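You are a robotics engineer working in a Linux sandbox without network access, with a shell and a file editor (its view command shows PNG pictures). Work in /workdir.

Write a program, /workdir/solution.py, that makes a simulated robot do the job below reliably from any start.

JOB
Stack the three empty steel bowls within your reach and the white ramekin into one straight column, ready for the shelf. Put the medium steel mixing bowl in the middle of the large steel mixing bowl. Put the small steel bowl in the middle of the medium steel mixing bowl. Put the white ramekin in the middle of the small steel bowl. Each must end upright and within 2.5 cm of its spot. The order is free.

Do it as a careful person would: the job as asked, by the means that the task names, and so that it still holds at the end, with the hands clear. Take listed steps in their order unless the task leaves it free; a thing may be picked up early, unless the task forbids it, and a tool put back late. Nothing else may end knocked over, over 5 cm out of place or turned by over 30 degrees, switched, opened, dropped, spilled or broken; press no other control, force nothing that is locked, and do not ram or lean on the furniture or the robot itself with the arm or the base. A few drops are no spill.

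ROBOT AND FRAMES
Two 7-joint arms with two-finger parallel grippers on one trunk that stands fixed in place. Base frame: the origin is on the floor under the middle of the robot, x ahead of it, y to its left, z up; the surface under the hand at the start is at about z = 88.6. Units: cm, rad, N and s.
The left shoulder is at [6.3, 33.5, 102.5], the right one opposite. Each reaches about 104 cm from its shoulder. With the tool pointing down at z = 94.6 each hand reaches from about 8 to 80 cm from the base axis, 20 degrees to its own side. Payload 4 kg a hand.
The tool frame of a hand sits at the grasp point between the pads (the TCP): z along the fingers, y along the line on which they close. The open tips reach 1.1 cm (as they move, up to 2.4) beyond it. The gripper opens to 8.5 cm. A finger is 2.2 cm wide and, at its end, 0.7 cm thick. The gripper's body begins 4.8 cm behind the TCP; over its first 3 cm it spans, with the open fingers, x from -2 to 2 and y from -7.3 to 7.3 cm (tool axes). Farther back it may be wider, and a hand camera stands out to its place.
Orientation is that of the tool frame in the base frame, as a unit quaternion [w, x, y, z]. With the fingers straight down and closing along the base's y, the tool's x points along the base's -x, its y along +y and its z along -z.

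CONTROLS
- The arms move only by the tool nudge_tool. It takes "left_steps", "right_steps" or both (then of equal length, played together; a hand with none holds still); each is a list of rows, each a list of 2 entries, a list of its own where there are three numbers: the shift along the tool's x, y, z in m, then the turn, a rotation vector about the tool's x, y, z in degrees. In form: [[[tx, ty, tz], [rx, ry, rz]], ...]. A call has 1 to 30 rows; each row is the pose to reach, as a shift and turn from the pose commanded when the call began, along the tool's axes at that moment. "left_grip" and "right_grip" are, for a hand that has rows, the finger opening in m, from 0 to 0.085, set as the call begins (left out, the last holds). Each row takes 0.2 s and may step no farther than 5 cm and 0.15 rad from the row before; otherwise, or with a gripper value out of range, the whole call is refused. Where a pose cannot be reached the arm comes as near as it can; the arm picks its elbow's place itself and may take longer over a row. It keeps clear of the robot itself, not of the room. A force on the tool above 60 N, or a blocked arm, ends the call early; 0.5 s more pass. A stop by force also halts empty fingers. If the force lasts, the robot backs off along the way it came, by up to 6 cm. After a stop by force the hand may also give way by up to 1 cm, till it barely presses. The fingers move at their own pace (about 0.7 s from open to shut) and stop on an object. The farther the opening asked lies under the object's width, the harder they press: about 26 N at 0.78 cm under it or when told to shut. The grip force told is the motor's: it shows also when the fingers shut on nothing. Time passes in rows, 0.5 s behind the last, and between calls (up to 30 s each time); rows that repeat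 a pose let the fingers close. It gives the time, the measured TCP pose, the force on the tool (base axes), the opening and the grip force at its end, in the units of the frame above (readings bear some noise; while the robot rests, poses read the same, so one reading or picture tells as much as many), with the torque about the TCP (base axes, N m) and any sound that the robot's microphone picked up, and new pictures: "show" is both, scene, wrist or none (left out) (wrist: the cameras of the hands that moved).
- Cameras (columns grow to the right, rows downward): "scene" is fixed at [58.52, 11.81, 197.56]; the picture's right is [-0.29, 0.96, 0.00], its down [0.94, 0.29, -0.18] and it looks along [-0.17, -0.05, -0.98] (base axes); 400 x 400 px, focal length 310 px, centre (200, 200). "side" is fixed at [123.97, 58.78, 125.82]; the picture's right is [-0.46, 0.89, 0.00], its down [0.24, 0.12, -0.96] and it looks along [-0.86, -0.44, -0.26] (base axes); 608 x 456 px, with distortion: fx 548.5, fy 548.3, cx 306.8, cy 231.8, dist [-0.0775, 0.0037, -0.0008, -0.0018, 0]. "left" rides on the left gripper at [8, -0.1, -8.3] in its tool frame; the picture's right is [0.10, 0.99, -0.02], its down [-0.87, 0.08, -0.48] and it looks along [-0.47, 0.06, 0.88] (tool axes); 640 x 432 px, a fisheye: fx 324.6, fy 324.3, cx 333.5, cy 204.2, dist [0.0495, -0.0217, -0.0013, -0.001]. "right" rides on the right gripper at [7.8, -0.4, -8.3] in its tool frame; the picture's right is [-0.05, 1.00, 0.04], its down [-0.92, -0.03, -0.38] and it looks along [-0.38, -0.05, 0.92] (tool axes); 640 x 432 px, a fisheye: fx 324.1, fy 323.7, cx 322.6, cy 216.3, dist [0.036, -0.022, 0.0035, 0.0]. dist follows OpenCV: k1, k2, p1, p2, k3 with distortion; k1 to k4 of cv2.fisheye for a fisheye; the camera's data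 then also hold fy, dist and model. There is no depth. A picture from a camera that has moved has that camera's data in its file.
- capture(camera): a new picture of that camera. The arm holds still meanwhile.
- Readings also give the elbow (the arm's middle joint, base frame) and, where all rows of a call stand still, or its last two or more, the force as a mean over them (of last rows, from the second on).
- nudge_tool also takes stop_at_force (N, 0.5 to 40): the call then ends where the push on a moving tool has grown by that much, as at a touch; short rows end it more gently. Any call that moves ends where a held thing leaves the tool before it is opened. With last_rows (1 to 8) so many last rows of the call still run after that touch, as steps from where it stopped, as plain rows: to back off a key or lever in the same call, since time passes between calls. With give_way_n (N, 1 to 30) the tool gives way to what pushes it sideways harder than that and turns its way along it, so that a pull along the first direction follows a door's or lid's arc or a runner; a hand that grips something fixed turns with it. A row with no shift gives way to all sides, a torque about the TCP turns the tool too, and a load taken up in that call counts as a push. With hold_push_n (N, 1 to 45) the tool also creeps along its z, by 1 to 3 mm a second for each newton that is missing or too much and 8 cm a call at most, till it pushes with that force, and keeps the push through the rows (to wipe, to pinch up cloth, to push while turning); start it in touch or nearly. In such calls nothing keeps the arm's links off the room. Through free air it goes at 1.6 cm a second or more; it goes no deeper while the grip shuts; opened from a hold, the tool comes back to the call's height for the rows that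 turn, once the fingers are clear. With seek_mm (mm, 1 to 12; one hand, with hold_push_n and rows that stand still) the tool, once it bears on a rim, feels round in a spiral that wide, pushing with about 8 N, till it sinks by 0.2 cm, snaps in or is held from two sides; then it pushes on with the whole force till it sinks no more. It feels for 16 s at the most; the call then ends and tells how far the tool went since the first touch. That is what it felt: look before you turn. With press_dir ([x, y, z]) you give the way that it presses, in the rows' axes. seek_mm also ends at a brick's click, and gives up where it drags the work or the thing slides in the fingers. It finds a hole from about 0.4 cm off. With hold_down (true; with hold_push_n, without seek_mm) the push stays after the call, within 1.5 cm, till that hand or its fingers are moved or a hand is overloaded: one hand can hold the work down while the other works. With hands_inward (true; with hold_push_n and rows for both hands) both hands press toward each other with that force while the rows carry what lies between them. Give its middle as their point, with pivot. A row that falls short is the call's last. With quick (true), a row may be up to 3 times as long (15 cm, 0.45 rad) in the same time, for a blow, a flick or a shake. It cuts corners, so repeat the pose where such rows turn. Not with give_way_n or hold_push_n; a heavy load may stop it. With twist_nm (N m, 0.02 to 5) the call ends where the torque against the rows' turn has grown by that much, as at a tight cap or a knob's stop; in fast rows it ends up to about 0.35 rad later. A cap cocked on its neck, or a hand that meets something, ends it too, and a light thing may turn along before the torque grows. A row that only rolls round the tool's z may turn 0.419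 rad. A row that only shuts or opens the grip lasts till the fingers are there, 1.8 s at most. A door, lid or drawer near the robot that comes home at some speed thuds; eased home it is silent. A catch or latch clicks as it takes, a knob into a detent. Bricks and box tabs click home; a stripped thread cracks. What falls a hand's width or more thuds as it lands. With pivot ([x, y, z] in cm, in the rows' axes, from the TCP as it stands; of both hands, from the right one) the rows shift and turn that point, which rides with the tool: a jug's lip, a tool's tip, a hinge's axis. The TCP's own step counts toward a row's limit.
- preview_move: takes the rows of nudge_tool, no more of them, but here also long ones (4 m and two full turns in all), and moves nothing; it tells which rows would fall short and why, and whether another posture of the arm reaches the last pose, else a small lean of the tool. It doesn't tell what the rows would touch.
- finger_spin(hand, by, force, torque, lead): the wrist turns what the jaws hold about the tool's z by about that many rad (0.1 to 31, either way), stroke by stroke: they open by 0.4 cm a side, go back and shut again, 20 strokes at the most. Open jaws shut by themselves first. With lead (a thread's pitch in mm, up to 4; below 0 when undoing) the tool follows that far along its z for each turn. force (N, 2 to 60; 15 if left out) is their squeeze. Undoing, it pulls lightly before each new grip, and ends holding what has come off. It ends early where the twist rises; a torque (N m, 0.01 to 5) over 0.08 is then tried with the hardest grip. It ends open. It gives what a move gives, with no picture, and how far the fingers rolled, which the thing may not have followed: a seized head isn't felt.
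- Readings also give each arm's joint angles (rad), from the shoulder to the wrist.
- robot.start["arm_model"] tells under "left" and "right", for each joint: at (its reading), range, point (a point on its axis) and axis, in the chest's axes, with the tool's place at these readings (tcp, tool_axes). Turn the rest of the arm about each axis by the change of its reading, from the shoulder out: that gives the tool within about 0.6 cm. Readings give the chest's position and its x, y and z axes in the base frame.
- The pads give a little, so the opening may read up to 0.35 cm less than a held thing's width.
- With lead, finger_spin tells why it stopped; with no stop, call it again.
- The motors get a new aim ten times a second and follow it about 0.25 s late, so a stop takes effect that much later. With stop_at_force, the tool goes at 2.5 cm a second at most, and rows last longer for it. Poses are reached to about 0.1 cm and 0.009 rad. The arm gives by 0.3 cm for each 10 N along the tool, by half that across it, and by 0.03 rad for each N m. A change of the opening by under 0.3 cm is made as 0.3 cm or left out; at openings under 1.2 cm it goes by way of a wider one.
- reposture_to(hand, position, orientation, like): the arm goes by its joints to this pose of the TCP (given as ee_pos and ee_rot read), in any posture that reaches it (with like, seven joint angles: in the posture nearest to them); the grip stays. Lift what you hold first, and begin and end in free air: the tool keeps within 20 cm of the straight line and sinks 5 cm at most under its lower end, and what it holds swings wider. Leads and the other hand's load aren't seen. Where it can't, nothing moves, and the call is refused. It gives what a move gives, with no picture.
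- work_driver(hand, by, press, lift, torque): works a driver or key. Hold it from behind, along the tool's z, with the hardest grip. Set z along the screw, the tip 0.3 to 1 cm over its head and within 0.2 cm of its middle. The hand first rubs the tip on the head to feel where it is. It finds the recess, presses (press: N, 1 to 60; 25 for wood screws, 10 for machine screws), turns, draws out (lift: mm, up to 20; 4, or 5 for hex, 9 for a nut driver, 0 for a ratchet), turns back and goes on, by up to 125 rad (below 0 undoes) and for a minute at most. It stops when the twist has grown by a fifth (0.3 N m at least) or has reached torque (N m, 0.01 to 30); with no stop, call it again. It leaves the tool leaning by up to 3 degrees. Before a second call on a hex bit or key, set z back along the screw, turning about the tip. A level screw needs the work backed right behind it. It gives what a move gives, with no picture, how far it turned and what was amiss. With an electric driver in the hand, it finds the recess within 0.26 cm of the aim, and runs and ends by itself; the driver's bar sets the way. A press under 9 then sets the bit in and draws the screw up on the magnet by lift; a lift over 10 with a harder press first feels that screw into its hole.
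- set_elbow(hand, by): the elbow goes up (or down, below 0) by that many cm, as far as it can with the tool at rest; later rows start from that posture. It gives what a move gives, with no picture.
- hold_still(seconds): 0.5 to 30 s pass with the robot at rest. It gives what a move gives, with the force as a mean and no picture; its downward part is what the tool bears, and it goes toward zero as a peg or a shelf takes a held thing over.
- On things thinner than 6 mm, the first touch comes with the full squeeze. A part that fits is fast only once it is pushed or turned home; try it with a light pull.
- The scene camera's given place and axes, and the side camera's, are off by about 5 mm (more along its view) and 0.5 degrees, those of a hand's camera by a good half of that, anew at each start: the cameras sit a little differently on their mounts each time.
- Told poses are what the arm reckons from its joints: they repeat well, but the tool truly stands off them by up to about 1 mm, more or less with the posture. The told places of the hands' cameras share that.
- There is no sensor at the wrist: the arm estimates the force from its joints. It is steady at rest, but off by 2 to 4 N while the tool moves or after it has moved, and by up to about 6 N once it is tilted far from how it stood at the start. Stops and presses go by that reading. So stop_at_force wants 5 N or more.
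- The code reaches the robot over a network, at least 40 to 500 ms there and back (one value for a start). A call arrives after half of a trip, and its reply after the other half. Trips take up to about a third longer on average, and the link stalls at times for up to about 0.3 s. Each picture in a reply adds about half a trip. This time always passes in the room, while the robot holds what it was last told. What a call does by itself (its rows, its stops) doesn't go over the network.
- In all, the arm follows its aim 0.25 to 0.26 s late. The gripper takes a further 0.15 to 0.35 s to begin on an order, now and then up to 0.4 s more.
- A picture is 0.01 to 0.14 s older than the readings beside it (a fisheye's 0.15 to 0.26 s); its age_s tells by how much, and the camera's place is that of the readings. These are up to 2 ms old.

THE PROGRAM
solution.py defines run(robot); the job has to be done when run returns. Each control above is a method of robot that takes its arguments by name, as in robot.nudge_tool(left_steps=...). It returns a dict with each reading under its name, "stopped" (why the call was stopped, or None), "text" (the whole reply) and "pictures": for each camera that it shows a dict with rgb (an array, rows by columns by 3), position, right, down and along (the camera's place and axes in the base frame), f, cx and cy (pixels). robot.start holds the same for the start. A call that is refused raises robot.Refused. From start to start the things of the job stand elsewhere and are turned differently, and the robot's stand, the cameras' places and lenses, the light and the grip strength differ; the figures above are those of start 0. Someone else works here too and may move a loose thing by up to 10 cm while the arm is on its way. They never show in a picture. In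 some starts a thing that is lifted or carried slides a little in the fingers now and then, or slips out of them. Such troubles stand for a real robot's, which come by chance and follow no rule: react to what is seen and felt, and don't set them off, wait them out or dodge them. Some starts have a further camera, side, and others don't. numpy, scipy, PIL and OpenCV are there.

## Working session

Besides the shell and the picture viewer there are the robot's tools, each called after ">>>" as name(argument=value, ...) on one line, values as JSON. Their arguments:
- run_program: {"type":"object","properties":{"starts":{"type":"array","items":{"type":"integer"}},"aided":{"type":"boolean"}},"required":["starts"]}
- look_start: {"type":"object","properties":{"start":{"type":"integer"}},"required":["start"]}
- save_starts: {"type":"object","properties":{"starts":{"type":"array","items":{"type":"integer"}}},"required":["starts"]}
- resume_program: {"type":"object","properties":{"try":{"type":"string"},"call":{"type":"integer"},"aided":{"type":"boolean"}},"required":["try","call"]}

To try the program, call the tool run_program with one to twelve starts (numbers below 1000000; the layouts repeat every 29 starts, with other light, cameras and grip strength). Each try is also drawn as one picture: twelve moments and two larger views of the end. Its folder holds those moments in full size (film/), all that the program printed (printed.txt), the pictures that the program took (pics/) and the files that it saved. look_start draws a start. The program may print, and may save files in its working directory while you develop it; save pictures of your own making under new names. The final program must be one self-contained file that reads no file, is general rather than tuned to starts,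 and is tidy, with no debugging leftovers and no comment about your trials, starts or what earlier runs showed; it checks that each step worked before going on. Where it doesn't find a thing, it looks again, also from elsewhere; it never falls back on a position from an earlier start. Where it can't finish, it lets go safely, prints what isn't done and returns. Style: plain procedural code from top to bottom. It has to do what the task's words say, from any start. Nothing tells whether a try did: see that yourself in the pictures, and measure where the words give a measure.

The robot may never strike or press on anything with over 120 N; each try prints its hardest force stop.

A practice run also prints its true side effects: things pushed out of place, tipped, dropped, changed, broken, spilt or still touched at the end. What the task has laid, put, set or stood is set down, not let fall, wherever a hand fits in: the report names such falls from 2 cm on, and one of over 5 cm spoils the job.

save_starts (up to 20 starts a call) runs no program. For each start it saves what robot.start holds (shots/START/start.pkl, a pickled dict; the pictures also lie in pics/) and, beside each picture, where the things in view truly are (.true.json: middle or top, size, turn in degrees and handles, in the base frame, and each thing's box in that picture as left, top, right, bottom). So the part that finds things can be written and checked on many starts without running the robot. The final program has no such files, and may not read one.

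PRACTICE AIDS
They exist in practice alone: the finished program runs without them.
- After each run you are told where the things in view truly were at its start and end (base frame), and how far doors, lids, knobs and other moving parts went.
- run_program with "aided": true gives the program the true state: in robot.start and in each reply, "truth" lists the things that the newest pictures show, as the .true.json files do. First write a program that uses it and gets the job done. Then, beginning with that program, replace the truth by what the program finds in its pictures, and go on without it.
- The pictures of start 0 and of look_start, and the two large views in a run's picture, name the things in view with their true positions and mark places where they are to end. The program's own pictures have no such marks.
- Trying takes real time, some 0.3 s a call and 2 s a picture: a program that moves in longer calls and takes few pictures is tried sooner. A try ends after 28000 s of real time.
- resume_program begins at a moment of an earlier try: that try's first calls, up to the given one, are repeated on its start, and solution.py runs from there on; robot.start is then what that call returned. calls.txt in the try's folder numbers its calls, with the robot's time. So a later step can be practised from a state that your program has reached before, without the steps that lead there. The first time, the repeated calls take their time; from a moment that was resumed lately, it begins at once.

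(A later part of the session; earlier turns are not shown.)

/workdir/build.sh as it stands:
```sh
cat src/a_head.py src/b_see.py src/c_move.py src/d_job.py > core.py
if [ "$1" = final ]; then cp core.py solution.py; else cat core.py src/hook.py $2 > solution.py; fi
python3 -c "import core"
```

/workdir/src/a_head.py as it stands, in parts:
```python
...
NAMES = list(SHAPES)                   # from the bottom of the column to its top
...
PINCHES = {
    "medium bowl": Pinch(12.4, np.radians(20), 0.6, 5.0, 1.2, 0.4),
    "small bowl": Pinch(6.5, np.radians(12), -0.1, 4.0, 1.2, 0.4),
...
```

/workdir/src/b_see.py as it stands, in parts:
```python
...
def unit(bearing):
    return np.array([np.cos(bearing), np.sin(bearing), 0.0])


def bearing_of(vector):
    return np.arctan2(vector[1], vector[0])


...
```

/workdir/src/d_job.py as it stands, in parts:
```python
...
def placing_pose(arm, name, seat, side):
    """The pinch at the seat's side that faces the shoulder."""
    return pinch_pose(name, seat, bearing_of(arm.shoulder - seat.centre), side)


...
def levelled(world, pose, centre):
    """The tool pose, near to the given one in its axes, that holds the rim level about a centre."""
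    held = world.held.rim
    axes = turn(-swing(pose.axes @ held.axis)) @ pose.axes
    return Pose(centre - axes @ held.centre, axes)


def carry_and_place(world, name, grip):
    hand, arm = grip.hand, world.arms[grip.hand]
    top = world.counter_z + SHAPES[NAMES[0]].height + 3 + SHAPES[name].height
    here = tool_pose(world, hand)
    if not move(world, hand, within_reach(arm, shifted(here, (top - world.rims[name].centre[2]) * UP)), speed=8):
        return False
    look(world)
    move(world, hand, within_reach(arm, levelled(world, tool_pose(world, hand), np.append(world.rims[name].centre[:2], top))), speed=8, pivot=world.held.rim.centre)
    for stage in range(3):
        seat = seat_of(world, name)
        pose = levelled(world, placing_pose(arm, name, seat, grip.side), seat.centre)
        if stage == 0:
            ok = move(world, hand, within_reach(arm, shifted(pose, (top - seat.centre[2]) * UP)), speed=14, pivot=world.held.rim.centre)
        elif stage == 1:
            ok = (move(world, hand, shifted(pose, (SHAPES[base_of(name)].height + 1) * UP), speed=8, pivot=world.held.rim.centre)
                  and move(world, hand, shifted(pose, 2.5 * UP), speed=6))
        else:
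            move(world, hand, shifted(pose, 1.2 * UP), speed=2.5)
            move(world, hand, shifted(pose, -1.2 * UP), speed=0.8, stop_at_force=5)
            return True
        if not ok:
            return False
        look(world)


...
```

```bash
cd /workdir; grep -hE "LOOK|PLAN" runs/005_start1/log.txt | cut -c1-200; echo; sed 's/ q \[[^]]*\]//' runs/005_start2/log.txt | cut -c1-175
```

```text
LOOK0 #7 2.6s | l 0.55/0.00 t1(0) e-0.2-0.2+0.1 | m 0.53/0.12 t0(0) e-0.1-0.1-0.2 | s 0.60/0.26 t1(0) e+0.1-0.1+0.1 | r 0.64/0.39 t1(0) e+0.1-0.3+0.1
PLAN medium bowl (np.float64(0.7), 'right', -151, -1)
LOOK1 #12 2.8s | l 0.47/0.07 t0(0) e-0.3+0.0-0.1 | m 0.52/0.00 t0(0) e+0.1-0.0+0.1 | s 0.50/0.26 t2(0) e+0.1-0.2+0.2 | r 0.78/0.38 t3(0) e+0.2-0.1+0.2
LOOK2 #17 2.7s | l 0.45/0.29 t0(0) e-0.3-0.1-0.1 | m 0.62/0.24 t0(0) e+0.1-0.0+0.0 | s 0.59/0.19 t1(0) e+0.0-0.1+0.1 | r 0.68/0.29 t2(0) e+0.2+0.0+0.2
LOOK3 #25 2.8s | l 0.43/0.12 t0(0) e-0.2-0.1-0.2 | m* 0.55/0.00 t5(5) e+0.1-0.1-0.1 | s 0.47/0.28 t2(0) e+0.0-0.1+0.2 | r 0.79/0.33 t3(0) e+0.3+0.1+0.1
LOOK4 #31 2.8s | l UNSEEN 0.34/0.20 t0(0) e-0.2-0.1-0.2 | m* 0.53/0.28 t1(0) e+0.2+0.1+0.0 | s 0.58/0.25 t2(0) e+0.4-0.1+0.1 | r 0.70/0.34 t4(0) e+0.1-0.3-0.0
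LOOK5 #37 2.7s | l 0.43/0.31 t0(0) e+0.1+0.1+0.1 | m* 0.55/0.00 t1(0) e-0.1-0.2-0.0 | s 0.52/0.27 t2(0) e-0.1+0.2+0.2 | r 0.70/0.30 t3(0) e+0.1-0.2+0.1
LOOK6 #46 2.8s | l 0.46/0.20 t0(0) e+0.0-0.0+0.1 | m 0.63/0.38 t1(1) e-0.0-0.0+0.1 | s 0.55/0.25 t1(0) e+0.0-0.0+0.2 | r 0.69/0.28 t5(0) e+0.3+0.2+0.4
PLAN small bowl (np.float64(0.0), 'right', -141, -1)
LOOK7 #51 2.8s | l 0.42/0.28 t0 @49.5,-34.5,95.8 | m 0.50/0.19 t1(1) e+0.4+0.4+0.3 | s 0.60/0.00 t1(0) e-0.1+0.0+0.2 | r 0.65/0.32 t1(0) e+0.1+0.0+0.3
LOOK8 #56 2.9s | l 0.44/0.14 t0(0) e+0.4+0.3+0.3 | m 0.53/0.36 t1(1) e+0.4+0.4+0.3 | s 0.52/0.28 t1(0) e-0.0+0.0+0.1 | r 0.58/0.31 t2(0) e-0.1+0.0+0.2
LOOK9 #64 2.7s | l 0.45/0.24 t0 @49.5,-34.5,95.8 | m 0.50/0.18 t1(1) e+0.3+0.4+0.4 | s* 0.54/0.00 t4(4) e+0.1+0.0+0.1 | r 0.77/0.36 t2(0) e-0.0+0.1+0.1
LOOK10 #70 2.8s | l UNSEEN 0.31/0.17 t0(0) e+0.5+0.4+0.3 | m 0.50/0.28 t0(1) e+0.1+0.2+0.2 | s* 0.47/0.34 t1(1) e-0.1+0.1+0.3 | r 0.68/0.40 t2(0) e+0.2-0.2+0.2
LOOK11 #76 2.8s | l UNSEEN 0.38/0.25 t0(0) e+0.5+0.4+0.3 | m 0.45/0.21 t1(1) e+0.1+0.2+0.2 | s* 0.53/0.00 t1(2) e+0.1+0.1+0.1 | r 0.68/0.23 t2(0) e-0.0-0.1+0.1
LOOK12 #85 2.8s | l 0.47/0.29 t0(0) e-0.0+0.1+0.1 | m 0.70/0.32 t1(0) e-0.0+0.1+0.1 | s 0.71/0.44 t0(0) e+0.0+0.1+0.1 | r 0.64/0.24 t3(0) e+0.0-0.2+0.2
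PLAN ramekin (np.float64(0.0), 'right', -139, -1)
LOOK13 #90 2.7s | l 0.45/0.22 t0(0) e+0.1+0.2+0.2 | m 0.58/0.22 t0(0) e+0.0+0.1+0.2 | s 0.62/0.32 t1(0) e-0.1+0.0+0.0 | r 0.75/0.27 t2(0) e-0.1-0.1+0.1
LOOK14 #95 2.6s | l 0.46/0.29 t0(0) e+0.0+0.1+0.2 | m 0.63/0.22 t0(0) e-0.0+0.1+0.2 | s 0.64/0.38 t0(0) e-0.1+0.1+0.1 | r 0.72/0.22 t1(0) e-0.0-0.0+0.1
LOOK15 #103 2.6s | l 0.45/0.28 t0(0) e-0.0+0.2+0.1 | m 0.63/0.32 t0(0) e-0.0+0.1+0.2 | s 0.63/0.37 t0(0) e-0.1+0.1-0.1 | r* 0.62/0.00 t1(1) e-0.0+0.1+0.1
LOOK16 #109 2.6s | l UNSEEN 0.38/0.17 t0(0) e-0.0+0.2+0.1 | m 0.54/0.22 t0(0) e-0.0+0.1+0.1 | s 0.59/0.29 t1(0) e-0.1-0.0+0.1 | r* 0.60/0.00 t1(0) e-0.1+0.0+0.2
LOOK17 #115 2.6s | l UNSEEN 0.33/0.19 t0(0) e-0.0+0.2+0.1 | m 0.51/0.25 t0(0) e+0.0+0.1+0.1 | s 0.47/0.21 t0(0) e-0.0+0.0+0.1 | r* 0.58/0.00 t0(0) e-0.1+0.0+0.2
LOOK18 #124 2.5s | l 0.51/0.20 t0(0) e-0.0+0.1+0.2 | m 0.64/0.28 t0(0) e-0.0+0.1+0.1 | s 0.78/0.33 t0(0) e+0.0-0.0+0.3 | r 0.85/0.00 t3(0) e+0.3-0.2+0.1
LOOK19 #130 2.7s | l 0.50/0.30 t0(0) e-0.1+0.1+0.1 | m 0.67/0.25 t0(0) e-0.0+0.1+0.0 | s 0.73/0.31 t0(0) e-0.1-0.0+0.2 | r 0.80/0.00 t3(0) e+0.2-0.3+0.1

  #1 1.7 nudge l n5  [42.08, 18.44, 124.03] F [-0.7, -0.4, -1.0] w 8.52 0.1 
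  #2 5.8 repos l n0  [35.98, 42.01, 124.05] F [-0.5, 0.3, -2.8] w 8.52 0.1 
  #3 11.4 nudge r n24  [35.98, -42.0, 124.05] F [2.2, -1.1, -1.4] w 8.52 0.0 
LOOK0 #7 2.6s | l 0.61/0.00 t0(0) e-0.5-0.4+0.7 | m 0.65/0.19 t1(0) e-0.4-0.1+0.6 | s 0.69/0.42 t1(0) e-0.1-0.2+0.9 | r 0.72/0.42 t4(0) e-0.2-0.0+1.1 BAD
PLAN medium bowl (np.float64(0.0), 'left', 160, -1)
  #8 18.1 nudge r n6  [36.06, -54.16, 124.63] F [2.4, -1.1, -0.9] w 8.52 0.1 
  #9 23.0 nudge l n19 {'left_grip': 0.05} [59.43, 13.47, 113.59] F [-1.0, 1.4, -1.1] w 5.04 0.2 
LOOK1 #13 2.7s | l 0.55/0.00 t0(0) e-0.1-0.1+1.1 BAD | m 0.65/0.00 t0(0) e-0.2+0.4+0.8 | s 0.70/0.42 t1(0) e-0.2+0.0+0.6 | r 0.69/0.35 t3(0) e-0.0+0.1+0.8
  #14 29.9 nudge l n8  [59.54, 13.82, 102.75] F [0.3, 0.3, 0.8] w 5.04 0.0 
LOOK2 #18 2.9s | l 0.57/0.32 t1(0) e-0.1+0.0+0.8 | m 0.65/0.33 t0(0) e-0.2+0.5+0.8 | s 0.70/0.45 t1(0) e-0.2-0.0+0.7 | r 0.52/0.46 t3(0) e-0.0+0.1+0.9
  #19 36.5 nudge l n5  [59.45, 13.82, 113.78] F [-0.8, 0.6, -1.1] w 5.04 0.1 
LOOK3 #23 2.9s | l 0.55/0.00 t0(0) e-0.4+0.2+0.5 | m 0.65/0.39 t0(0) e-0.2+0.4+0.8 | s 0.70/0.28 t1(0) e-0.1+0.0+0.6 | r 0.70/0.34 t2(0) e+0.1+0.2+0.9
PLAN medium bowl (np.float64(0.0), 'left', 156, -1)
  #24 42.8 nudge l n4 {'left_grip': 0.05} [61.89, 7.71, 113.37] F [-0.5, 0.3, -1.4] w 5.04 0.0 
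LOOK4 #28 2.8s | l 0.59/0.00 t0(0) e-0.2+0.2+0.5 | m 0.74/0.40 t0(0) e-0.2+0.4+0.8 | s 0.73/0.46 t1(0) e-0.1+0.1+0.5 | r 0.71/0.43 t1(0) e+0.1+0.2+0.7
  #29 49.9 nudge l n8  [61.8, 7.63, 102.79] F [-1.9, 0.0, 0.1] w 5.04 0.0 
LOOK5 #33 2.9s | l 0.60/0.00 t0(0) e-0.2+0.2+0.5 | m 0.60/0.28 t0(0) e-0.2+0.4+0.7 | s 0.71/0.25 t1(0) e-0.1-0.1+0.6 | r 0.60/0.48 t2(0) e+0.2+0.2+0.8
  #34 56.2 nudge l n4  [62.07, 7.55, 101.63] F [0.0, 0.6, 1.3] w 5.04 0.0 
  #35 58.6 nudge l n8 {'stop_at_force': 8} [63.38, 7.02, 97.89] F [-2.8, -0.2, 0.2] w 5.04 0.0 
  #36 61.4 nudge l n1 {'left_grip': 0.0} [63.34, 7.04, 97.86] F [-0.3, 0.3, 1.1] w 1.48 19.7 
  #37 64.6 nudge l n12  [63.25, 7.13, 112.43] F [-0.9, 0.4, -2.1] w 1.48 20.2 
LOOK6 #41 2.8s | l 0.57/0.00 t0(0) e-0.2+0.3+0.4 | m* 0.63/0.00 t1(1) e-0.1+0.3+0.6 | s 0.75/0.41 t2(0) e-0.0+0.1+0.6 | r 0.77/0.35 t1(0) e+0.2+0.3+0.9
  #42 70.6 nudge l n3  [63.19, 7.16, 112.38] F [1.2, -0.3, -3.5] w 1.48 19.9 
  #43 75.0 nudge l n14  [39.1, -13.24, 112.4] F [-1.3, 0.4, -2.7] w 1.48 20.0 
LOOK7 #47 2.8s | l 0.43/0.00 t0(0) e-0.2+0.3+0.5 | m* 0.51/0.00 t0(0) e-0.1+0.2+0.5 | s 0.75/0.34 t1(0) e+0.0+0.2+0.7 | r 0.68/0.34 t1(0) e+0.0+0.1+0.7
  #48 81.2 nudge l n3  [39.05, -13.16, 110.98] F [-0.6, -0.3, -2.1] w 1.48 19.8 
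  #49 84.2 nudge l n11  [39.09, -13.06, 100.79] F [-1.1, -0.1, -1.5] w 1.48 20.2 
LOOK8 #53 2.8s | l 0.53/0.32 t0(0) e-0.2+0.3+0.4 | m* 0.64/0.00 t0(0) e-0.1+0.2+0.5 | s 0.78/0.34 t2(0) e-0.1+0.0+0.5 | r 0.63/0.40 t2(0) e+0.0+0.1+0.6
  #54 90.2 nudge l n3  [39.15, -13.08, 99.81] F [-1.9, 3.4, 5.9] w 1.48 20.4 
  #55 92.2 nudge l n18 {'stop_at_force': 5} [39.14, -13.09, 99.26] F [0.5, 0.8, -1.1] w 1.48 19.5 ["stopped in row 6 (left hand): the force on the tool changed by as much as w
  #56 93.5 nudge l n1 {'left_grip': 0.026799999999999997} [39.21, -13.26, 99.39] F [0.8, -1.2, 3.5] w 2.68 0.1 
  #57 96.0 nudge l n8  [38.37, -11.96, 103.44] F [-1.3, 0.0, -2.4] w 2.72 0.0 
  #58 97.8 nudge l n5  [38.33, -11.99, 113.47] F [-1.4, 0.0, 0.8] w 2.72 0.0 
LOOK9 #62 2.6s | l 0.57/0.28 t0(0) e-0.1+0.3+0.4 | m 0.70/0.00 t0(0) e-0.1+0.3+0.6 | s 0.76/0.28 t1(0) e+0.0+0.1+0.5 | r 0.63/0.32 t2(0) e+0.0+0.1+0.6
PLAN small bowl (np.float64(0.0), 'right', -125, -1)
  #63 107.0 nudge l n19  [35.8, 51.05, 124.33] F [-3.1, -0.5, -2.1] w 2.72 0.1 
  #64 111.8 nudge r n20 {'right_grip': 0.04} [40.14, 15.06, 113.36] F [1.5, -0.4, 2.5] w 4.04 0.0 
LOOK10 #68 2.6s | l 0.50/0.30 t0(0) e-0.1+0.4+0.4 | m 0.67/0.00 t0(0) e-0.1+0.3+0.7 | s 0.69/0.32 t1(0) e-0.2-0.2+0.5 | r 0.70/0.32 t3(0) e-0.2+0.2+0.7
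  #69 118.9 nudge r n9  [40.06, 14.69, 99.91] F [1.6, -0.4, 1.4] w 4.04 0.1 
LOOK11 #73 2.8s | l 0.47/0.32 t0(0) e-0.2+0.1+0.3 | m 0.60/0.41 t1(0) e-0.2+0.0+0.6 | s 0.60/0.33 t1(0) e-0.3-0.3+0.4 | r 0.65/0.31 t2(0) e-0.3-0.1+0.5
  #74 125.2 nudge r n4  [39.81, 14.83, 98.83] F [0.9, -0.4, 2.0] w 4.04 0.1 
  #75 127.8 nudge r n9 {'stop_at_force': 8} [40.46, 15.45, 94.83] F [2.0, -1.0, 1.1] w 4.04 0.1 
  #76 129.4 nudge r n1 {'right_grip': 0.0} [40.39, 15.51, 94.94] F [2.4, 0.5, 3.8] w 0.4 16.4 
  #77 132.6 nudge r n12  [40.48, 15.54, 109.6] F [0.2, -1.0, 0.2] w 0.36 16.0 
LOOK12 #81 2.6s | l 0.47/0.32 t0(0) e-0.2+0.0+0.2 | m 0.72/0.39 t0(0) e-0.2+0.0+0.6 | s* 0.61/0.00 t3(3) e-0.3-0.3+0.3 | r 0.65/0.40 t3(0) e+0.1+0.1+0.8
  #82 138.4 nudge r n3  [40.44, 15.49, 109.71] F [3.2, -1.9, 1.1] w 0.36 16.2 
  #83 142.8 nudge r n18  [40.51, -25.84, 109.66] F [1.1, -1.4, 0.7] w 0.36 15.7 
LOOK13 #87 2.6s | l 0.44/0.25 t0(0) e-0.2+0.0+0.3 | m 0.55/0.00 t1(0) e-0.1+0.2+0.6 | s* 0.60/0.00 t1(1) e-0.3-0.1+0.3 | r 0.73/0.43 t2(0) e+0.1+0.1+0.6
  #88 149.0 nudge r n5  [40.46, -25.53, 105.86] F [0.8, -2.6, 0.2] w 0.36 16.3 
  #89 151.6 nudge r n9  [40.52, -25.56, 98.47] F [0.9, 0.0, 1.6] w 0.36 16.2 
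LOOK14 #93 2.6s | l 0.48/0.00 t0(0) e-0.2+0.2+0.3 | m 0.53/0.00 t0(0) e-0.1+0.1+0.4 | s* 0.59/0.00 t1(0) e-0.4-0.1+0.3 | r 0.70/0.63 t3(0) e+0.1+0.0+0.5
  #94 157.7 nudge r n4  [40.45, -25.62, 96.91] F [2.9, -1.8, 1.1] w 0.36 15.7 
  #95 160.7 nudge r n16 {'stop_at_force': 5} [40.49, -25.53, 95.62] F [2.0, -1.0, 1.4] w 0.36 16.1 ["stopped in row 11 (right hand): the force on the tool changed by as much a
  #96 162.6 nudge r n1 {'right_grip': 0.015600000000000001} [40.49, -25.53, 95.62] F [2.1, -1.0, 0.5] w 1.6 0.0 
  #97 165.0 nudge r n8  [39.34, -25.94, 99.98] F [1.2, 0.4, -0.5] w 1.6 0.1 
  #98 167.0 nudge r n6  [39.38, -25.95, 113.29] F [1.6, -0.5, -0.3] w 1.6 0.1 
LOOK15 #102 2.6s | l 0.56/0.38 t0(0) e-0.3-0.6-0.1 | m 0.66/0.37 t1(0) e-0.2-0.3+0.2 | s 0.76/0.00 t0(0) e-0.4+0.1+0.5 | r 0.70/0.26 t2(0) e+0.1+0.1+0.6
PLAN ramekin (np.float64(0.6), 'right', -202, -1)
  #103 177.1 repos l n0  [36.06, 41.99, 123.88] F [-2.6, 0.7, 0.3] w 2.72 0.1 
  #104 180.1 nudge r n10 {'right_grip': 0.036000000000000004} [46.14, 2.89, 112.89] F [1.5, -2.2, 1.8] w 3.6 0.0 
LOOK16 #108 2.6s | l 0.55/0.00 t0(0) e-0.3+0.2+0.1 | m 0.66/0.41 t1(0) e-0.1+0.3+0.5 | s 0.57/0.38 t1(0) e-0.3+0.3+0.3 | r 0.72/0.38 t2(0) e-0.1+0.1+0.5
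  #109 187.2 nudge r n9  [45.81, 2.66, 98.94] F [0.6, -2.5, 2.5] w 3.6 0.0 
LOOK17 #113 2.6s | l 0.44/0.00 t0(0) e-0.3+0.2+0.2 | m 0.68/0.43 t2(0) e-0.2+0.3+0.5 | s 0.59/0.43 t4(0) e-0.3+0.4+0.7 | r 0.77/0.38 t2(0) e-0.1+0.1+0.4
  #114 193.2 nudge r n4  [45.81, 2.73, 97.95] F [1.6, -0.8, -0.1] w 3.6 0.0 
  #115 195.8 nudge r n9 {'stop_at_force': 8} [45.91, 2.49, 93.84] F [1.2, -1.9, 1.8] w 3.6 0.1 
  #116 197.4 nudge r n1 {'right_grip': 0.0} [45.92, 2.55, 93.88] F [1.6, -2.7, 1.4] w 0.36 16.5 
  #117 200.6 nudge r n12  [45.98, 2.6, 108.28] F [0.8, -1.0, -1.6] w 0.36 15.9 
LOOK18 #121 2.6s | l 0.46/0.23 t0(0) e-0.3+0.2+0.1 | m 0.61/0.29 t2(0) e-0.3+0.2+0.5 | s 0.68/0.44 t4(0) e-0.4+0.4+0.6 | r* 0.55/0.00 t3(2) e-0.2+0.2+0.5
  #122 206.5 nudge r n3  [45.96, 2.57, 108.25] F [0.3, -1.5, 0.0] w 0.36 16.1 
  #123 209.7 nudge r n12  [42.69, -22.79, 108.14] F [0.1, -0.9, 0.3] w 0.36 16.1 
LOOK19 #127 2.8s | l 0.49/0.00 t0(0) e-0.2+0.1+0.1 | m 0.58/0.33 t1(0) e-0.1+0.2+0.5 | s 0.55/0.00 t3(0) e-0.1+0.2+0.6 | r* 0.51/0.00 t3(1) e+0.0+0.2+0.2
  #128 216.3 nudge r n6  [42.76, -23.02, 102.84] F [0.9, -2.0, -1.2] w 0.36 16.2 
  #129 218.4 nudge r n6  [42.71, -22.95, 98.97] F [0.4, -2.1, 0.8] w 0.36 16.3 
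LOOK20 #133 2.8s | l 0.46/0.30 t0(0) e-0.3+0.1+0.1 | m 0.58/0.30 t1(0) e-0.2-0.0+0.2 | s 0.45/0.32 t5(0) e-0.1-0.0+0.6 | r* 0.49/0.00 t1(3) e-0.1+0.3+0.3
  #134 224.6 nudge r n4  [42.9, -23.54, 97.57] F [1.7, -1.2, 1.7] w 0.36 15.8 
  #135 227.9 nudge r n15 {'stop_at_force': 5} [42.85, -23.48, 96.09] F [0.7, -1.2, 2.2] w 0.36 16.7 ["stopped in row 12 (right hand): the force on the tool changed by as much 
  #136 229.3 nudge r n1 {'right_grip': 0.011600000000000001} [42.86, -23.49, 96.09] F [1.5, -2.0, 1.9] w 1.2 0.0 
  #137 231.7 nudge r n8  [42.59, -23.35, 100.61] F [1.8, -2.3, 1.4] w 1.2 0.1 
  #138 233.7 nudge r n6  [42.57, -23.2, 113.15] F [-0.7, -0.8, 0.5] w 1.2 0.1 
LOOK21 #142 2.8s | l 0.57/0.00 t0(0) e-0.2+0.0+0.1 | m 0.63/0.40 t1(0) e-0.2-0.0+0.3 | s 0.74/0.35 t1(0) e-0.1+0.1+0.5 | r 0.74/0.41 t3(5) e-0.1+0.2+0.1
  #143 241.9 nudge r n14  [35.98, -42.04, 124.11] F [2.7, -0.2, -0.4] w 1.2 0.0 
LOOK22 #147 2.9s | l 0.62/0.00 t0(0) e-0.2+0.0+0.2 | m 0.83/0.43 t1(0) e-0.2+0.0+0.4 | s 0.69/0.32 t5(0) e-0.2+0.0+0.2 | r 0.69/0.41 t7(5) e-0.0+0.1+0.3
```

```bash
cd /workdir; python3 - <<'E'
s=open('src/d_job.py').read()
s=s.replace("""        pose = levelled(world, placing_pose(arm, name, seat, grip.side), seat.centre)
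""","""        pose = levelled(world, placing_pose(arm, name, seat, grip.side), seat.centre + (0.7 if name == NAMES[1] else 0) * unit(bearing_of(seat.centre - arm.shoulder)))
""")
open('src/d_job.py','w').write(s)
s=open('src/a_head.py').read()
s=s.replace("0.6, 5.0, 1.2, 0.4","0.6, 5.0, 0.8, 0.4")
open('src/a_head.py','w').write(s)
E
sh build.sh
```

```text
(no output)
```

>>> run_program(starts=[4,5,6,7,8,9,10,11], aided=true)

```text
start 4: the program ran to its end; ended at 224 s after 132 calls; force stops 0; side effects: none; picture: runs/006_start4/film.png
truly, at the start (base frame, cm): steel mixing bowl middle [58.4, 5.9, 93.2], turned -7.0 degrees; line bowl top [48.9, -25.2, 89.1], turned 8.0 degrees; small steel bowl middle [34.5, 20.3, 91.5], turned 168.0 degrees; bowl m top [58.4, 5.9, 89.1], turned -7.0 degrees; ramekin middle [32.2, 0.2, 90.8], turned -143.0 degrees; bowl s top [34.5, 20.3, 89.1], turned 168.0 degrees; large steel mixing bowl middle [48.9, -25.2, 94.5], turned 8.0 degrees; red tumbler middle [40.7, 43.4, 95.5], turned -163.0 degrees
truly, at the end (base frame, cm): steel mixing bowl middle [49.1, -25.4, 93.6], turned -17.0 degrees; line bowl top [49.1, -25.4, 89.1], turned 8.0 degrees; small steel bowl middle [49.3, -25.6, 92.3], turned 122.0 degrees; bowl m top [49.1, -25.4, 89.5], turned -17.0 degrees; ramekin middle [49.3, -25.6, 92.9], turned 160.0 degrees; bowl s top [49.3, -25.6, 89.9], turned 122.0 degrees; red tumbler middle [40.7, 43.4, 95.5], turned -163.0 degrees; white vinegar bottle middle [35.0, 58.3, 100.9], turned 145.0 degrees; large steel mixing bowl middle [49.1, -25.4, 94.5], turned 8.0 degrees; garlic powder jar middle [68.5, -40.5, 99.3], turned -109.0 degrees

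start 5: the program ran to its end; ended at 203 s after 148 calls; force stops 0; side effects: none; picture: runs/006_start5/film.png
truly, at the start (base frame, cm): steel mixing bowl middle [74.7, 2.4, 94.4], turned -163.0 degrees; line bowl top [52.5, -29.9, 90.4], turned -172.0 degrees; small steel bowl middle [46.3, 14.5, 92.7], turned -174.0 degrees; bowl m top [74.7, 2.4, 90.4], turned -163.0 degrees; ramekin middle [37.2, -4.9, 92.1], turned -164.0 degrees; bowl s top [46.3, 14.5, 90.4], turned -174.0 degrees; large steel mixing bowl middle [52.5, -29.9, 95.8], turned -172.0 degrees; red tumbler middle [45.5, 39.4, 96.7], turned 172.0 degrees; garlic powder jar middle [76.4, -38.4, 100.4], turned -78.0 degrees
truly, at the end (base frame, cm): steel mixing bowl middle [52.6, -30.1, 94.8], turned 172.0 degrees; line bowl top [52.7, -30.0, 90.4], turned -172.0 degrees; small steel bowl middle [53.1, -29.8, 93.5], turned -167.0 degrees; bowl m top [52.6, -30.1, 90.8], turned 172.0 degrees; ramekin middle [53.3, -29.8, 94.2], turned 154.0 degrees; bowl s top [53.1, -29.8, 91.2], turned -167.0 degrees; white vinegar bottle middle [44.5, 56.1, 103.0], turned -168.0 degrees; red tumbler middle [45.5, 39.4, 96.7], turned 172.0 degrees; large steel mixing bowl middle [52.7, -30.0, 95.8], turned -172.0 degrees

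start 6: the program ran to its end; ended at 240 s after 147 calls; force stops 0; side effects: none; picture: runs/006_start6/film.png
truly, at the start (base frame, cm): steel mixing bowl middle [66.4, 14.2, 93.0], turned -180.0 degrees; line bowl top [54.7, -24.8, 88.9], turned 79.0 degrees; small steel bowl middle [42.0, 19.8, 91.3], turned 18.0 degrees; bowl m top [66.4, 14.2, 88.9], turned -180.0 degrees; ramekin middle [43.4, 2.4, 90.7], turned -73.0 degrees; bowl s top [42.0, 19.8, 88.9], turned 18.0 degrees; red tumbler middle [37.4, 36.2, 95.3], turned -138.0 degrees; large steel mixing bowl middle [54.7, -24.8, 94.3], turned 79.0 degrees
truly, at the end (base frame, cm): steel mixing bowl middle [54.7, -24.9, 93.4], turned 150.0 degrees; line bowl top [54.8, -24.9, 88.9], turned 79.0 degrees; small steel bowl middle [54.4, -24.9, 92.1], turned 5.0 degrees; bowl m top [54.7, -24.9, 89.3], turned 150.0 degrees; ramekin middle [54.4, -25.0, 92.8], turned -103.0 degrees; bowl s top [54.4, -24.9, 89.7], turned 5.0 degrees; red tumbler middle [37.4, 36.2, 95.3], turned -138.0 degrees; white vinegar bottle middle [39.7, 60.3, 100.2], turned -156.0 degrees; large steel mixing bowl middle [54.8, -24.9, 94.3], turned 79.0 degrees

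start 7: the program ran to its end; ended at 192 s after 133 calls; force stops 0; side effects: none; picture: runs/006_start7/film.png
truly, at the start (base frame, cm): steel mixing bowl middle [67.3, 21.8, 93.2], turned -179.0 degrees; line bowl top [54.3, -16.7, 89.2], turned 160.0 degrees; small steel bowl middle [43.3, 32.3, 91.6], turned 92.0 degrees; bowl m top [67.3, 21.8, 89.2], turned -179.0 degrees; ramekin middle [48.1, 18.8, 90.9], turned -14.0 degrees; bowl s top [43.3, 32.3, 89.2], turned 92.0 degrees; large steel mixing bowl middle [54.3, -16.7, 94.6], turned 160.0 degrees; red tumbler middle [43.8, 50.6, 95.6], turned -160.0 degrees; white vinegar bottle middle [42.0, 63.3, 101.1], turned 180.0 degrees
truly, at the end (base frame, cm): steel mixing bowl middle [54.7, -17.1, 93.6], turned -173.0 degrees; line bowl top [54.8, -17.2, 89.2], turned 160.0 degrees; small steel bowl middle [54.8, -17.3, 92.4], turned 22.0 degrees; bowl m top [54.7, -17.1, 89.6], turned -173.0 degrees; ramekin middle [54.8, -17.3, 93.0], turned -57.0 degrees; bowl s top [54.8, -17.3, 90.0], turned 22.0 degrees; red tumbler middle [43.8, 50.6, 95.6], turned -160.0 degrees; white vinegar bottle middle [42.0, 63.3, 101.1], turned 180.0 degrees; large steel mixing bowl middle [54.8, -17.2, 94.6], turned 160.0 degrees

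start 8: the program ran to its end; ended at 57 s after 32 calls; force stops 0; side effects: bowl m was dropped, not set down; picture: runs/006_start8/film.png
truly, at the start (base frame, cm): steel mixing bowl middle [68.0, 9.6, 93.2], turned -9.0 degrees; line bowl top [52.5, -23.8, 89.2], turned -170.0 degrees; small steel bowl middle [38.2, 18.8, 91.6], turned -150.0 degrees; bowl m top [68.0, 9.6, 89.2], turned -9.0 degrees; ramekin middle [38.6, -3.1, 90.9], turned -85.0 degrees; bowl s top [38.2, 18.8, 89.2], turned -150.0 degrees; red tumbler middle [35.2, 35.7, 95.6], turned -126.0 degrees; large steel mixing bowl middle [52.5, -23.8, 94.6], turned -170.0 degrees; white vinegar bottle middle [39.3, 61.4, 101.2], turned 155.0 degrees
truly, at the end (base frame, cm): steel mixing bowl middle [70.2, 3.4, 93.2], turned 65.0 degrees; line bowl top [52.3, -24.1, 89.2], turned -171.0 degrees; small steel bowl middle [38.2, 18.8, 91.6], turned -150.0 degrees; bowl m top [70.2, 3.4, 89.2], turned 65.0 degrees; ramekin middle [38.6, -3.1, 90.9], turned -85.0 degrees; bowl s top [38.2, 18.8, 89.2], turned -150.0 degrees; large steel mixing bowl middle [52.3, -24.1, 94.6], turned -171.0 degrees; garlic powder jar middle [78.1, -28.1, 98.5], turned -84.0 degrees

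start 9: the program ran to its end; ended at 203 s after 147 calls; force stops 0; side effects: none; picture: runs/006_start9/film.png
truly, at the start (base frame, cm): steel mixing bowl middle [62.5, 0.2, 93.8], turned 160.0 degrees; line bowl top [45.0, -32.0, 89.8], turned -91.0 degrees; small steel bowl middle [39.2, 14.5, 92.2], turned 97.0 degrees; bowl m top [62.5, 0.2, 89.8], turned 160.0 degrees; ramekin middle [34.9, 1.6, 91.5], turned 155.0 degrees; bowl s top [39.2, 14.5, 89.8], turned 97.0 degrees; large steel mixing bowl middle [45.0, -32.0, 95.2], turned -91.0 degrees; red tumbler middle [41.1, 34.5, 96.2], turned -176.0 degrees
truly, at the end (base frame, cm): steel mixing bowl middle [45.3, -32.4, 94.2], turned 135.0 degrees; line bowl top [45.3, -32.5, 89.8], turned -90.0 degrees; small steel bowl middle [45.5, -32.4, 93.0], turned 80.0 degrees; bowl m top [45.3, -32.4, 90.2], turned 135.0 degrees; ramekin middle [45.5, -32.4, 93.6], turned 91.0 degrees; bowl s top [45.5, -32.4, 90.6], turned 80.0 degrees; white vinegar bottle middle [40.1, 55.0, 101.5], turned -173.0 degrees; red tumbler middle [41.1, 34.5, 96.2], turned -176.0 degrees; large steel mixing bowl middle [45.3, -32.5, 95.2], turned -90.0 degrees

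start 10: the program ran to its end; ended at 205 s after 147 calls; force stops 0; side effects: none; picture: runs/006_start10/film.png
truly, at the start (base frame, cm): steel mixing bowl middle [84.1, 13.5, 92.8], turned -9.0 degrees; line bowl top [47.2, -16.1, 88.8], turned 93.0 degrees; small steel bowl middle [39.4, 31.0, 91.2], turned 11.0 degrees; bowl m top [84.1, 13.5, 88.8], turned -9.0 degrees; ramekin middle [42.1, 13.6, 90.5], turned 80.0 degrees; bowl s top [39.4, 31.0, 88.8], turned 11.0 degrees; large steel mixing bowl middle [47.2, -16.1, 94.2], turned 93.0 degrees; red tumbler middle [40.4, 45.1, 95.1], turned -151.0 degrees
truly, at the end (base frame, cm): steel mixing bowl middle [47.4, -16.4, 93.2], turned -40.0 degrees; line bowl top [47.3, -16.4, 88.8], turned 92.0 degrees; small steel bowl middle [48.3, -15.6, 92.0], turned -69.0 degrees; bowl m top [47.4, -16.4, 89.2], turned -40.0 degrees; ramekin middle [48.3, -15.7, 92.6], turned 52.0 degrees; bowl s top [48.3, -15.6, 89.6], turned -69.0 degrees; red tumbler middle [40.4, 45.1, 95.1], turned -151.0 degrees; white vinegar bottle middle [43.9, 59.3, 101.4], turned -136.0 degrees; large steel mixing bowl middle [47.3, -16.4, 94.2], turned 92.0 degrees

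start 11: the program ran to its end; ended at 204 s after 148 calls; force stops 0; side effects: none; picture: runs/006_start11/film.png
truly, at the start (base frame, cm): steel mixing bowl middle [66.1, 9.3, 94.0], turned 172.0 degrees; line bowl top [46.8, -24.7, 90.0], turned -176.0 degrees; small steel bowl middle [41.9, 17.2, 92.4], turned 118.0 degrees; bowl m top [66.1, 9.3, 90.0], turned 172.0 degrees; ramekin middle [38.2, 2.3, 91.7], turned -11.0 degrees; bowl s top [41.9, 17.2, 90.0], turned 118.0 degrees; large steel mixing bowl middle [46.8, -24.7, 95.4], turned -176.0 degrees; red tumbler middle [45.3, 38.9, 96.3], turned 154.0 degrees
truly, at the end (base frame, cm): steel mixing bowl middle [46.9, -24.9, 94.4], turned 177.0 degrees; line bowl top [46.8, -24.7, 90.0], turned -176.0 degrees; small steel bowl middle [47.0, -24.9, 93.2], turned 79.0 degrees; bowl m top [46.9, -24.9, 90.4], turned 177.0 degrees; ramekin middle [46.9, -24.8, 93.8], turned -19.0 degrees; bowl s top [47.0, -24.9, 90.8], turned 79.0 degrees; red tumbler middle [45.3, 38.9, 96.3], turned 154.0 degrees; white vinegar bottle middle [35.3, 61.0, 101.4], turned -168.0 degrees; large steel mixing bowl middle [46.8, -24.7, 95.4], turned -176.0 degrees
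```

```bash
cd /workdir; tail -n 9 runs/006_start8/log.txt | sed 's/ q \[[^]]*\]//' | cut -c1-260; for s in 4 5 6 7 9 10 11; do echo "== $s"; grep -hE "PLAN|BAD|reach" runs/006_start$s/log.txt | cut -c1-200;  grep -hE "grip': 0.0}" runs/006_start$s/log.txt | grep -o " w [0-9. ]*" | tr '\n' ' '; grep -o "[msr]\* [^|]*" runs/006_start$s/log.txt | awk '{printf "%s %s %s; ",$1,$2,$3}'; echo; done
```

```text
LOOK2 #18 2.9s | l 0.57/0.00 t0(0) e+0.0-0.1+0.1 | m 0.58/0.31 t0(0) e+0.1-0.1+0.2 | s 0.61/0.33 t0(0) e+0.3-0.1+0.2 | r 0.71/0.35 t1(0) e+0.3-0.2+0.4
  #19 37.0 nudge l n4  [55.46, 14.37, 101.06] F [-0.4, -0.1, -0.2] w 5.04 0.1 
  #20 39.5 nudge l n9 {'stop_at_force': 8} [56.73, 13.87, 97.26] F [-0.8, 1.2, -0.1] w 5.04 0.0 
  #21 42.0 nudge l n1 {'left_grip': 0.0} [56.67, 13.88, 97.34] F [-2.8, 1.1, -2.2] w 1.37 25.7 
  #22 46.2 nudge l n12  [56.61, 13.99, 111.9] F [-2.2, 1.2, -3.7] w 1.73 25.9 
LOOK3 #26 2.7s | l 0.55/0.00 t0(0) e+0.1-0.1+0.1 | m* 0.58/0.31 t29(28) e+0.0-0.2+0.4 | s 0.66/0.27 t1(0) e+0.3-0.1+0.3 | r 0.58/0.33 t1(0) e+0.3-0.1+0.5
  #27 53.0 nudge l n10  [54.95, 14.54, 112.38] F [-0.3, -1.3, -2.0] w 1.76 25.9 
  #28 55.6 nudge l n14  [46.5, -5.45, 112.69] F [-0.9, 1.5, 0.5] w 0.0 21.0 ['stopped in row 10 (left hand): the held thing left the tool; the commanded pose is now the measured one']
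LOOK4 #32 2.8s | l 0.58/0.00 t0(0) e-0.1-0.2-0.1 | m* UNSEEN 0.09/0.18 t1(1) e-12.5-17.0+14.6 | s 0.66/0.31 t1(0) e+0.2-0.2+0.2 | r 0.71/0.38 t1(0) e+0.2+0.0+0.4
== 4
PLAN medium bowl (np.float64(0.0), 'left', 137, -1)
PLAN small bowl (np.float64(0.0), 'right', -118, -1)
PLAN ramekin (np.float64(0.0), 'right', -128, -1)
 w 1.12 45.2   w 0.4 40.9   w 0.48 42.6  m* 0.47/0.00 t1(1); m* 0.47/0.00 t0(0); m* 0.67/0.00 t0(0); s* 0.47/0.00 t5(5); s* 0.51/0.21 t2(1); s* 0.59/0.00 t2(2); r* 0.56/0.00 t3(3); r* 0.55/0.40 t1(1); r* 0.53/0.00 t1(1); 
== 5
PLAN medium bowl (np.float64(0.1), 'right', -153, -1)
PLAN small bowl (np.float64(0.0), 'right', -130, -1)
LOOK9 #64 2.9s | l 0.48/0.38 t1(0) e-1.1-0.2-0.4 BAD | m 0.66/0.35 t1(0) e+0.0+0.3+0.5 | s 0.60/0.42 t1(0) e+0.0-0.1-0.0 | r 0.75/0.35 t2(0) e-0.2-0.1-0.1
PLAN small bowl (np.float64(0.3), 'right', -177, -1)
PLAN ramekin (np.float64(0.0), 'right', -138, -1)
LOOK21 #143 2.4s | l 0.52/0.28 t0(0) e-0.1+0.2+0.2 | m 0.63/0.33 t0(0) e-0.1+0.2+0.3 | s 0.70/0.25 t3(0) e+0.0+0.4+0.9 BAD | r 0.88/0.00 t1(3) e-0.2+0.1+0.1
 w 1.33 39.8   w 0.79 40.5   w 0.36 35.6  m* 0.58/0.00 t3(3); m* 0.61/0.38 t0(0); m* 0.60/0.00 t0(0); s* 0.54/0.28 t4(5); s* 0.53/0.00 t2(2); s* 0.57/0.00 t1(1); r* 0.62/0.00 t2(2); r* 0.50/0.00 t0(0); r* 0.58/0.42 t1(1); 
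== 6
PLAN medium bowl (np.float64(0.0), 'right', -142, -1)
PLAN small bowl (np.float64(0.0), 'right', -124, -1)
PLAN small bowl (np.float64(0.1), 'right', -160, -1)
PLAN ramekin (np.float64(0.0), 'right', -137, -1)
 w 1.12 38.3   w 0.84 37.8   w 1.01 37.7  m* 0.58/0.00 t2(2); m* 0.62/0.00 t0(0); m* 0.62/0.00 t1(0); s* 0.46/0.00 t4(4); s* 0.57/0.00 t2(0); s* 0.57/0.00 t1(2); r* 0.57/0.00 t1(1); r* 0.61/0.25 t0(0); r* 0.57/0.00 t1(1); 
== 7
PLAN medium bowl (np.float64(0.3), 'left', 125, -1)
PLAN small bowl (np.float64(0.7), 'left', 209, 1)
PLAN ramekin (np.float64(1.1), 'right', -129, -1)
 w 1.25 26.7   w 0.44 22.9   w 0.91 26.5  m* 0.65/0.00 t3(3); m* 0.44/0.00 t1(1); m* 0.61/0.00 t0(0); s* 0.61/0.34 t4(5); s* 0.52/0.00 t1(1); s* 0.53/0.00 t0(1); r* 0.66/0.32 t0(1); r* 0.58/0.00 t2(1); r* 0.57/0.00 t3(2); 
== 9
PLAN medium bowl (np.float64(0.3), 'left', 165, 1)
PLAN medium bowl (np.float64(0.3), 'left', 147, -1)
PLAN small bowl (np.float64(0.3), 'right', -170, -1)
PLAN ramekin (np.float64(0.0), 'right', -130, -1)
 w 1.44 36.8   w 0.76 36.4   w 0.36 32.8  m* 0.44/0.26 t2(2); m* 0.63/0.34 t1(0); m* 0.71/0.00 t1(1); s* 0.49/0.00 t2(4); s* 0.52/0.41 t3(3); s* 0.60/0.00 t0(0); r* 0.59/0.23 t1(1); r* 0.54/0.00 t1(1); r* 0.47/0.00 t1(0); 
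== 10
PLAN medium bowl (np.float64(0.5), 'left', 166, -1)
PLAN medium bowl (np.float64(0.0), 'left', 166, -1)
PLAN small bowl (np.float64(0.5), 'left', 222, 1)
PLAN ramekin (np.float64(0.0), 'right', -128, -1)
 w 1.21 30.3   w 0.4 26.4   w 0.36 26.0  m* 0.53/0.00 t4(3); m* 0.55/0.52 t1(1); m* 0.60/0.00 t0(0); s* 0.41/0.19 t5(3); s* 0.54/0.00 t2(2); s* 0.52/0.00 t7(0); r* 0.56/0.00 t1(1); r* 0.52/0.23 t1(1); r* 0.51/0.00 t2(2); 
== 11
PLAN medium bowl (np.float64(0.1), 'left', 129, -1)
PLAN small bowl (np.float64(0.1), 'right', -156, -1)
PLAN small bowl (np.float64(0.1), 'right', -128, -1)
PLAN ramekin (np.float64(0.0), 'right', -148, -1)
 w 1.12 36.0   w 0.36 32.2   w 0.61 34.3  m* 0.62/0.00 t4(4); m* 0.47/0.00 t3(3); m* 0.67/0.00 t0(0); s* 0.63/0.00 t2(3); s* 0.56/0.00 t2(1); s* 0.62/0.00 t0(1); r* 0.57/0.00 t1(2); r* 0.60/0.00 t3(4); r* 0.55/0.00 t3(1); 
```

View /workdir/runs/006_start8/film.png

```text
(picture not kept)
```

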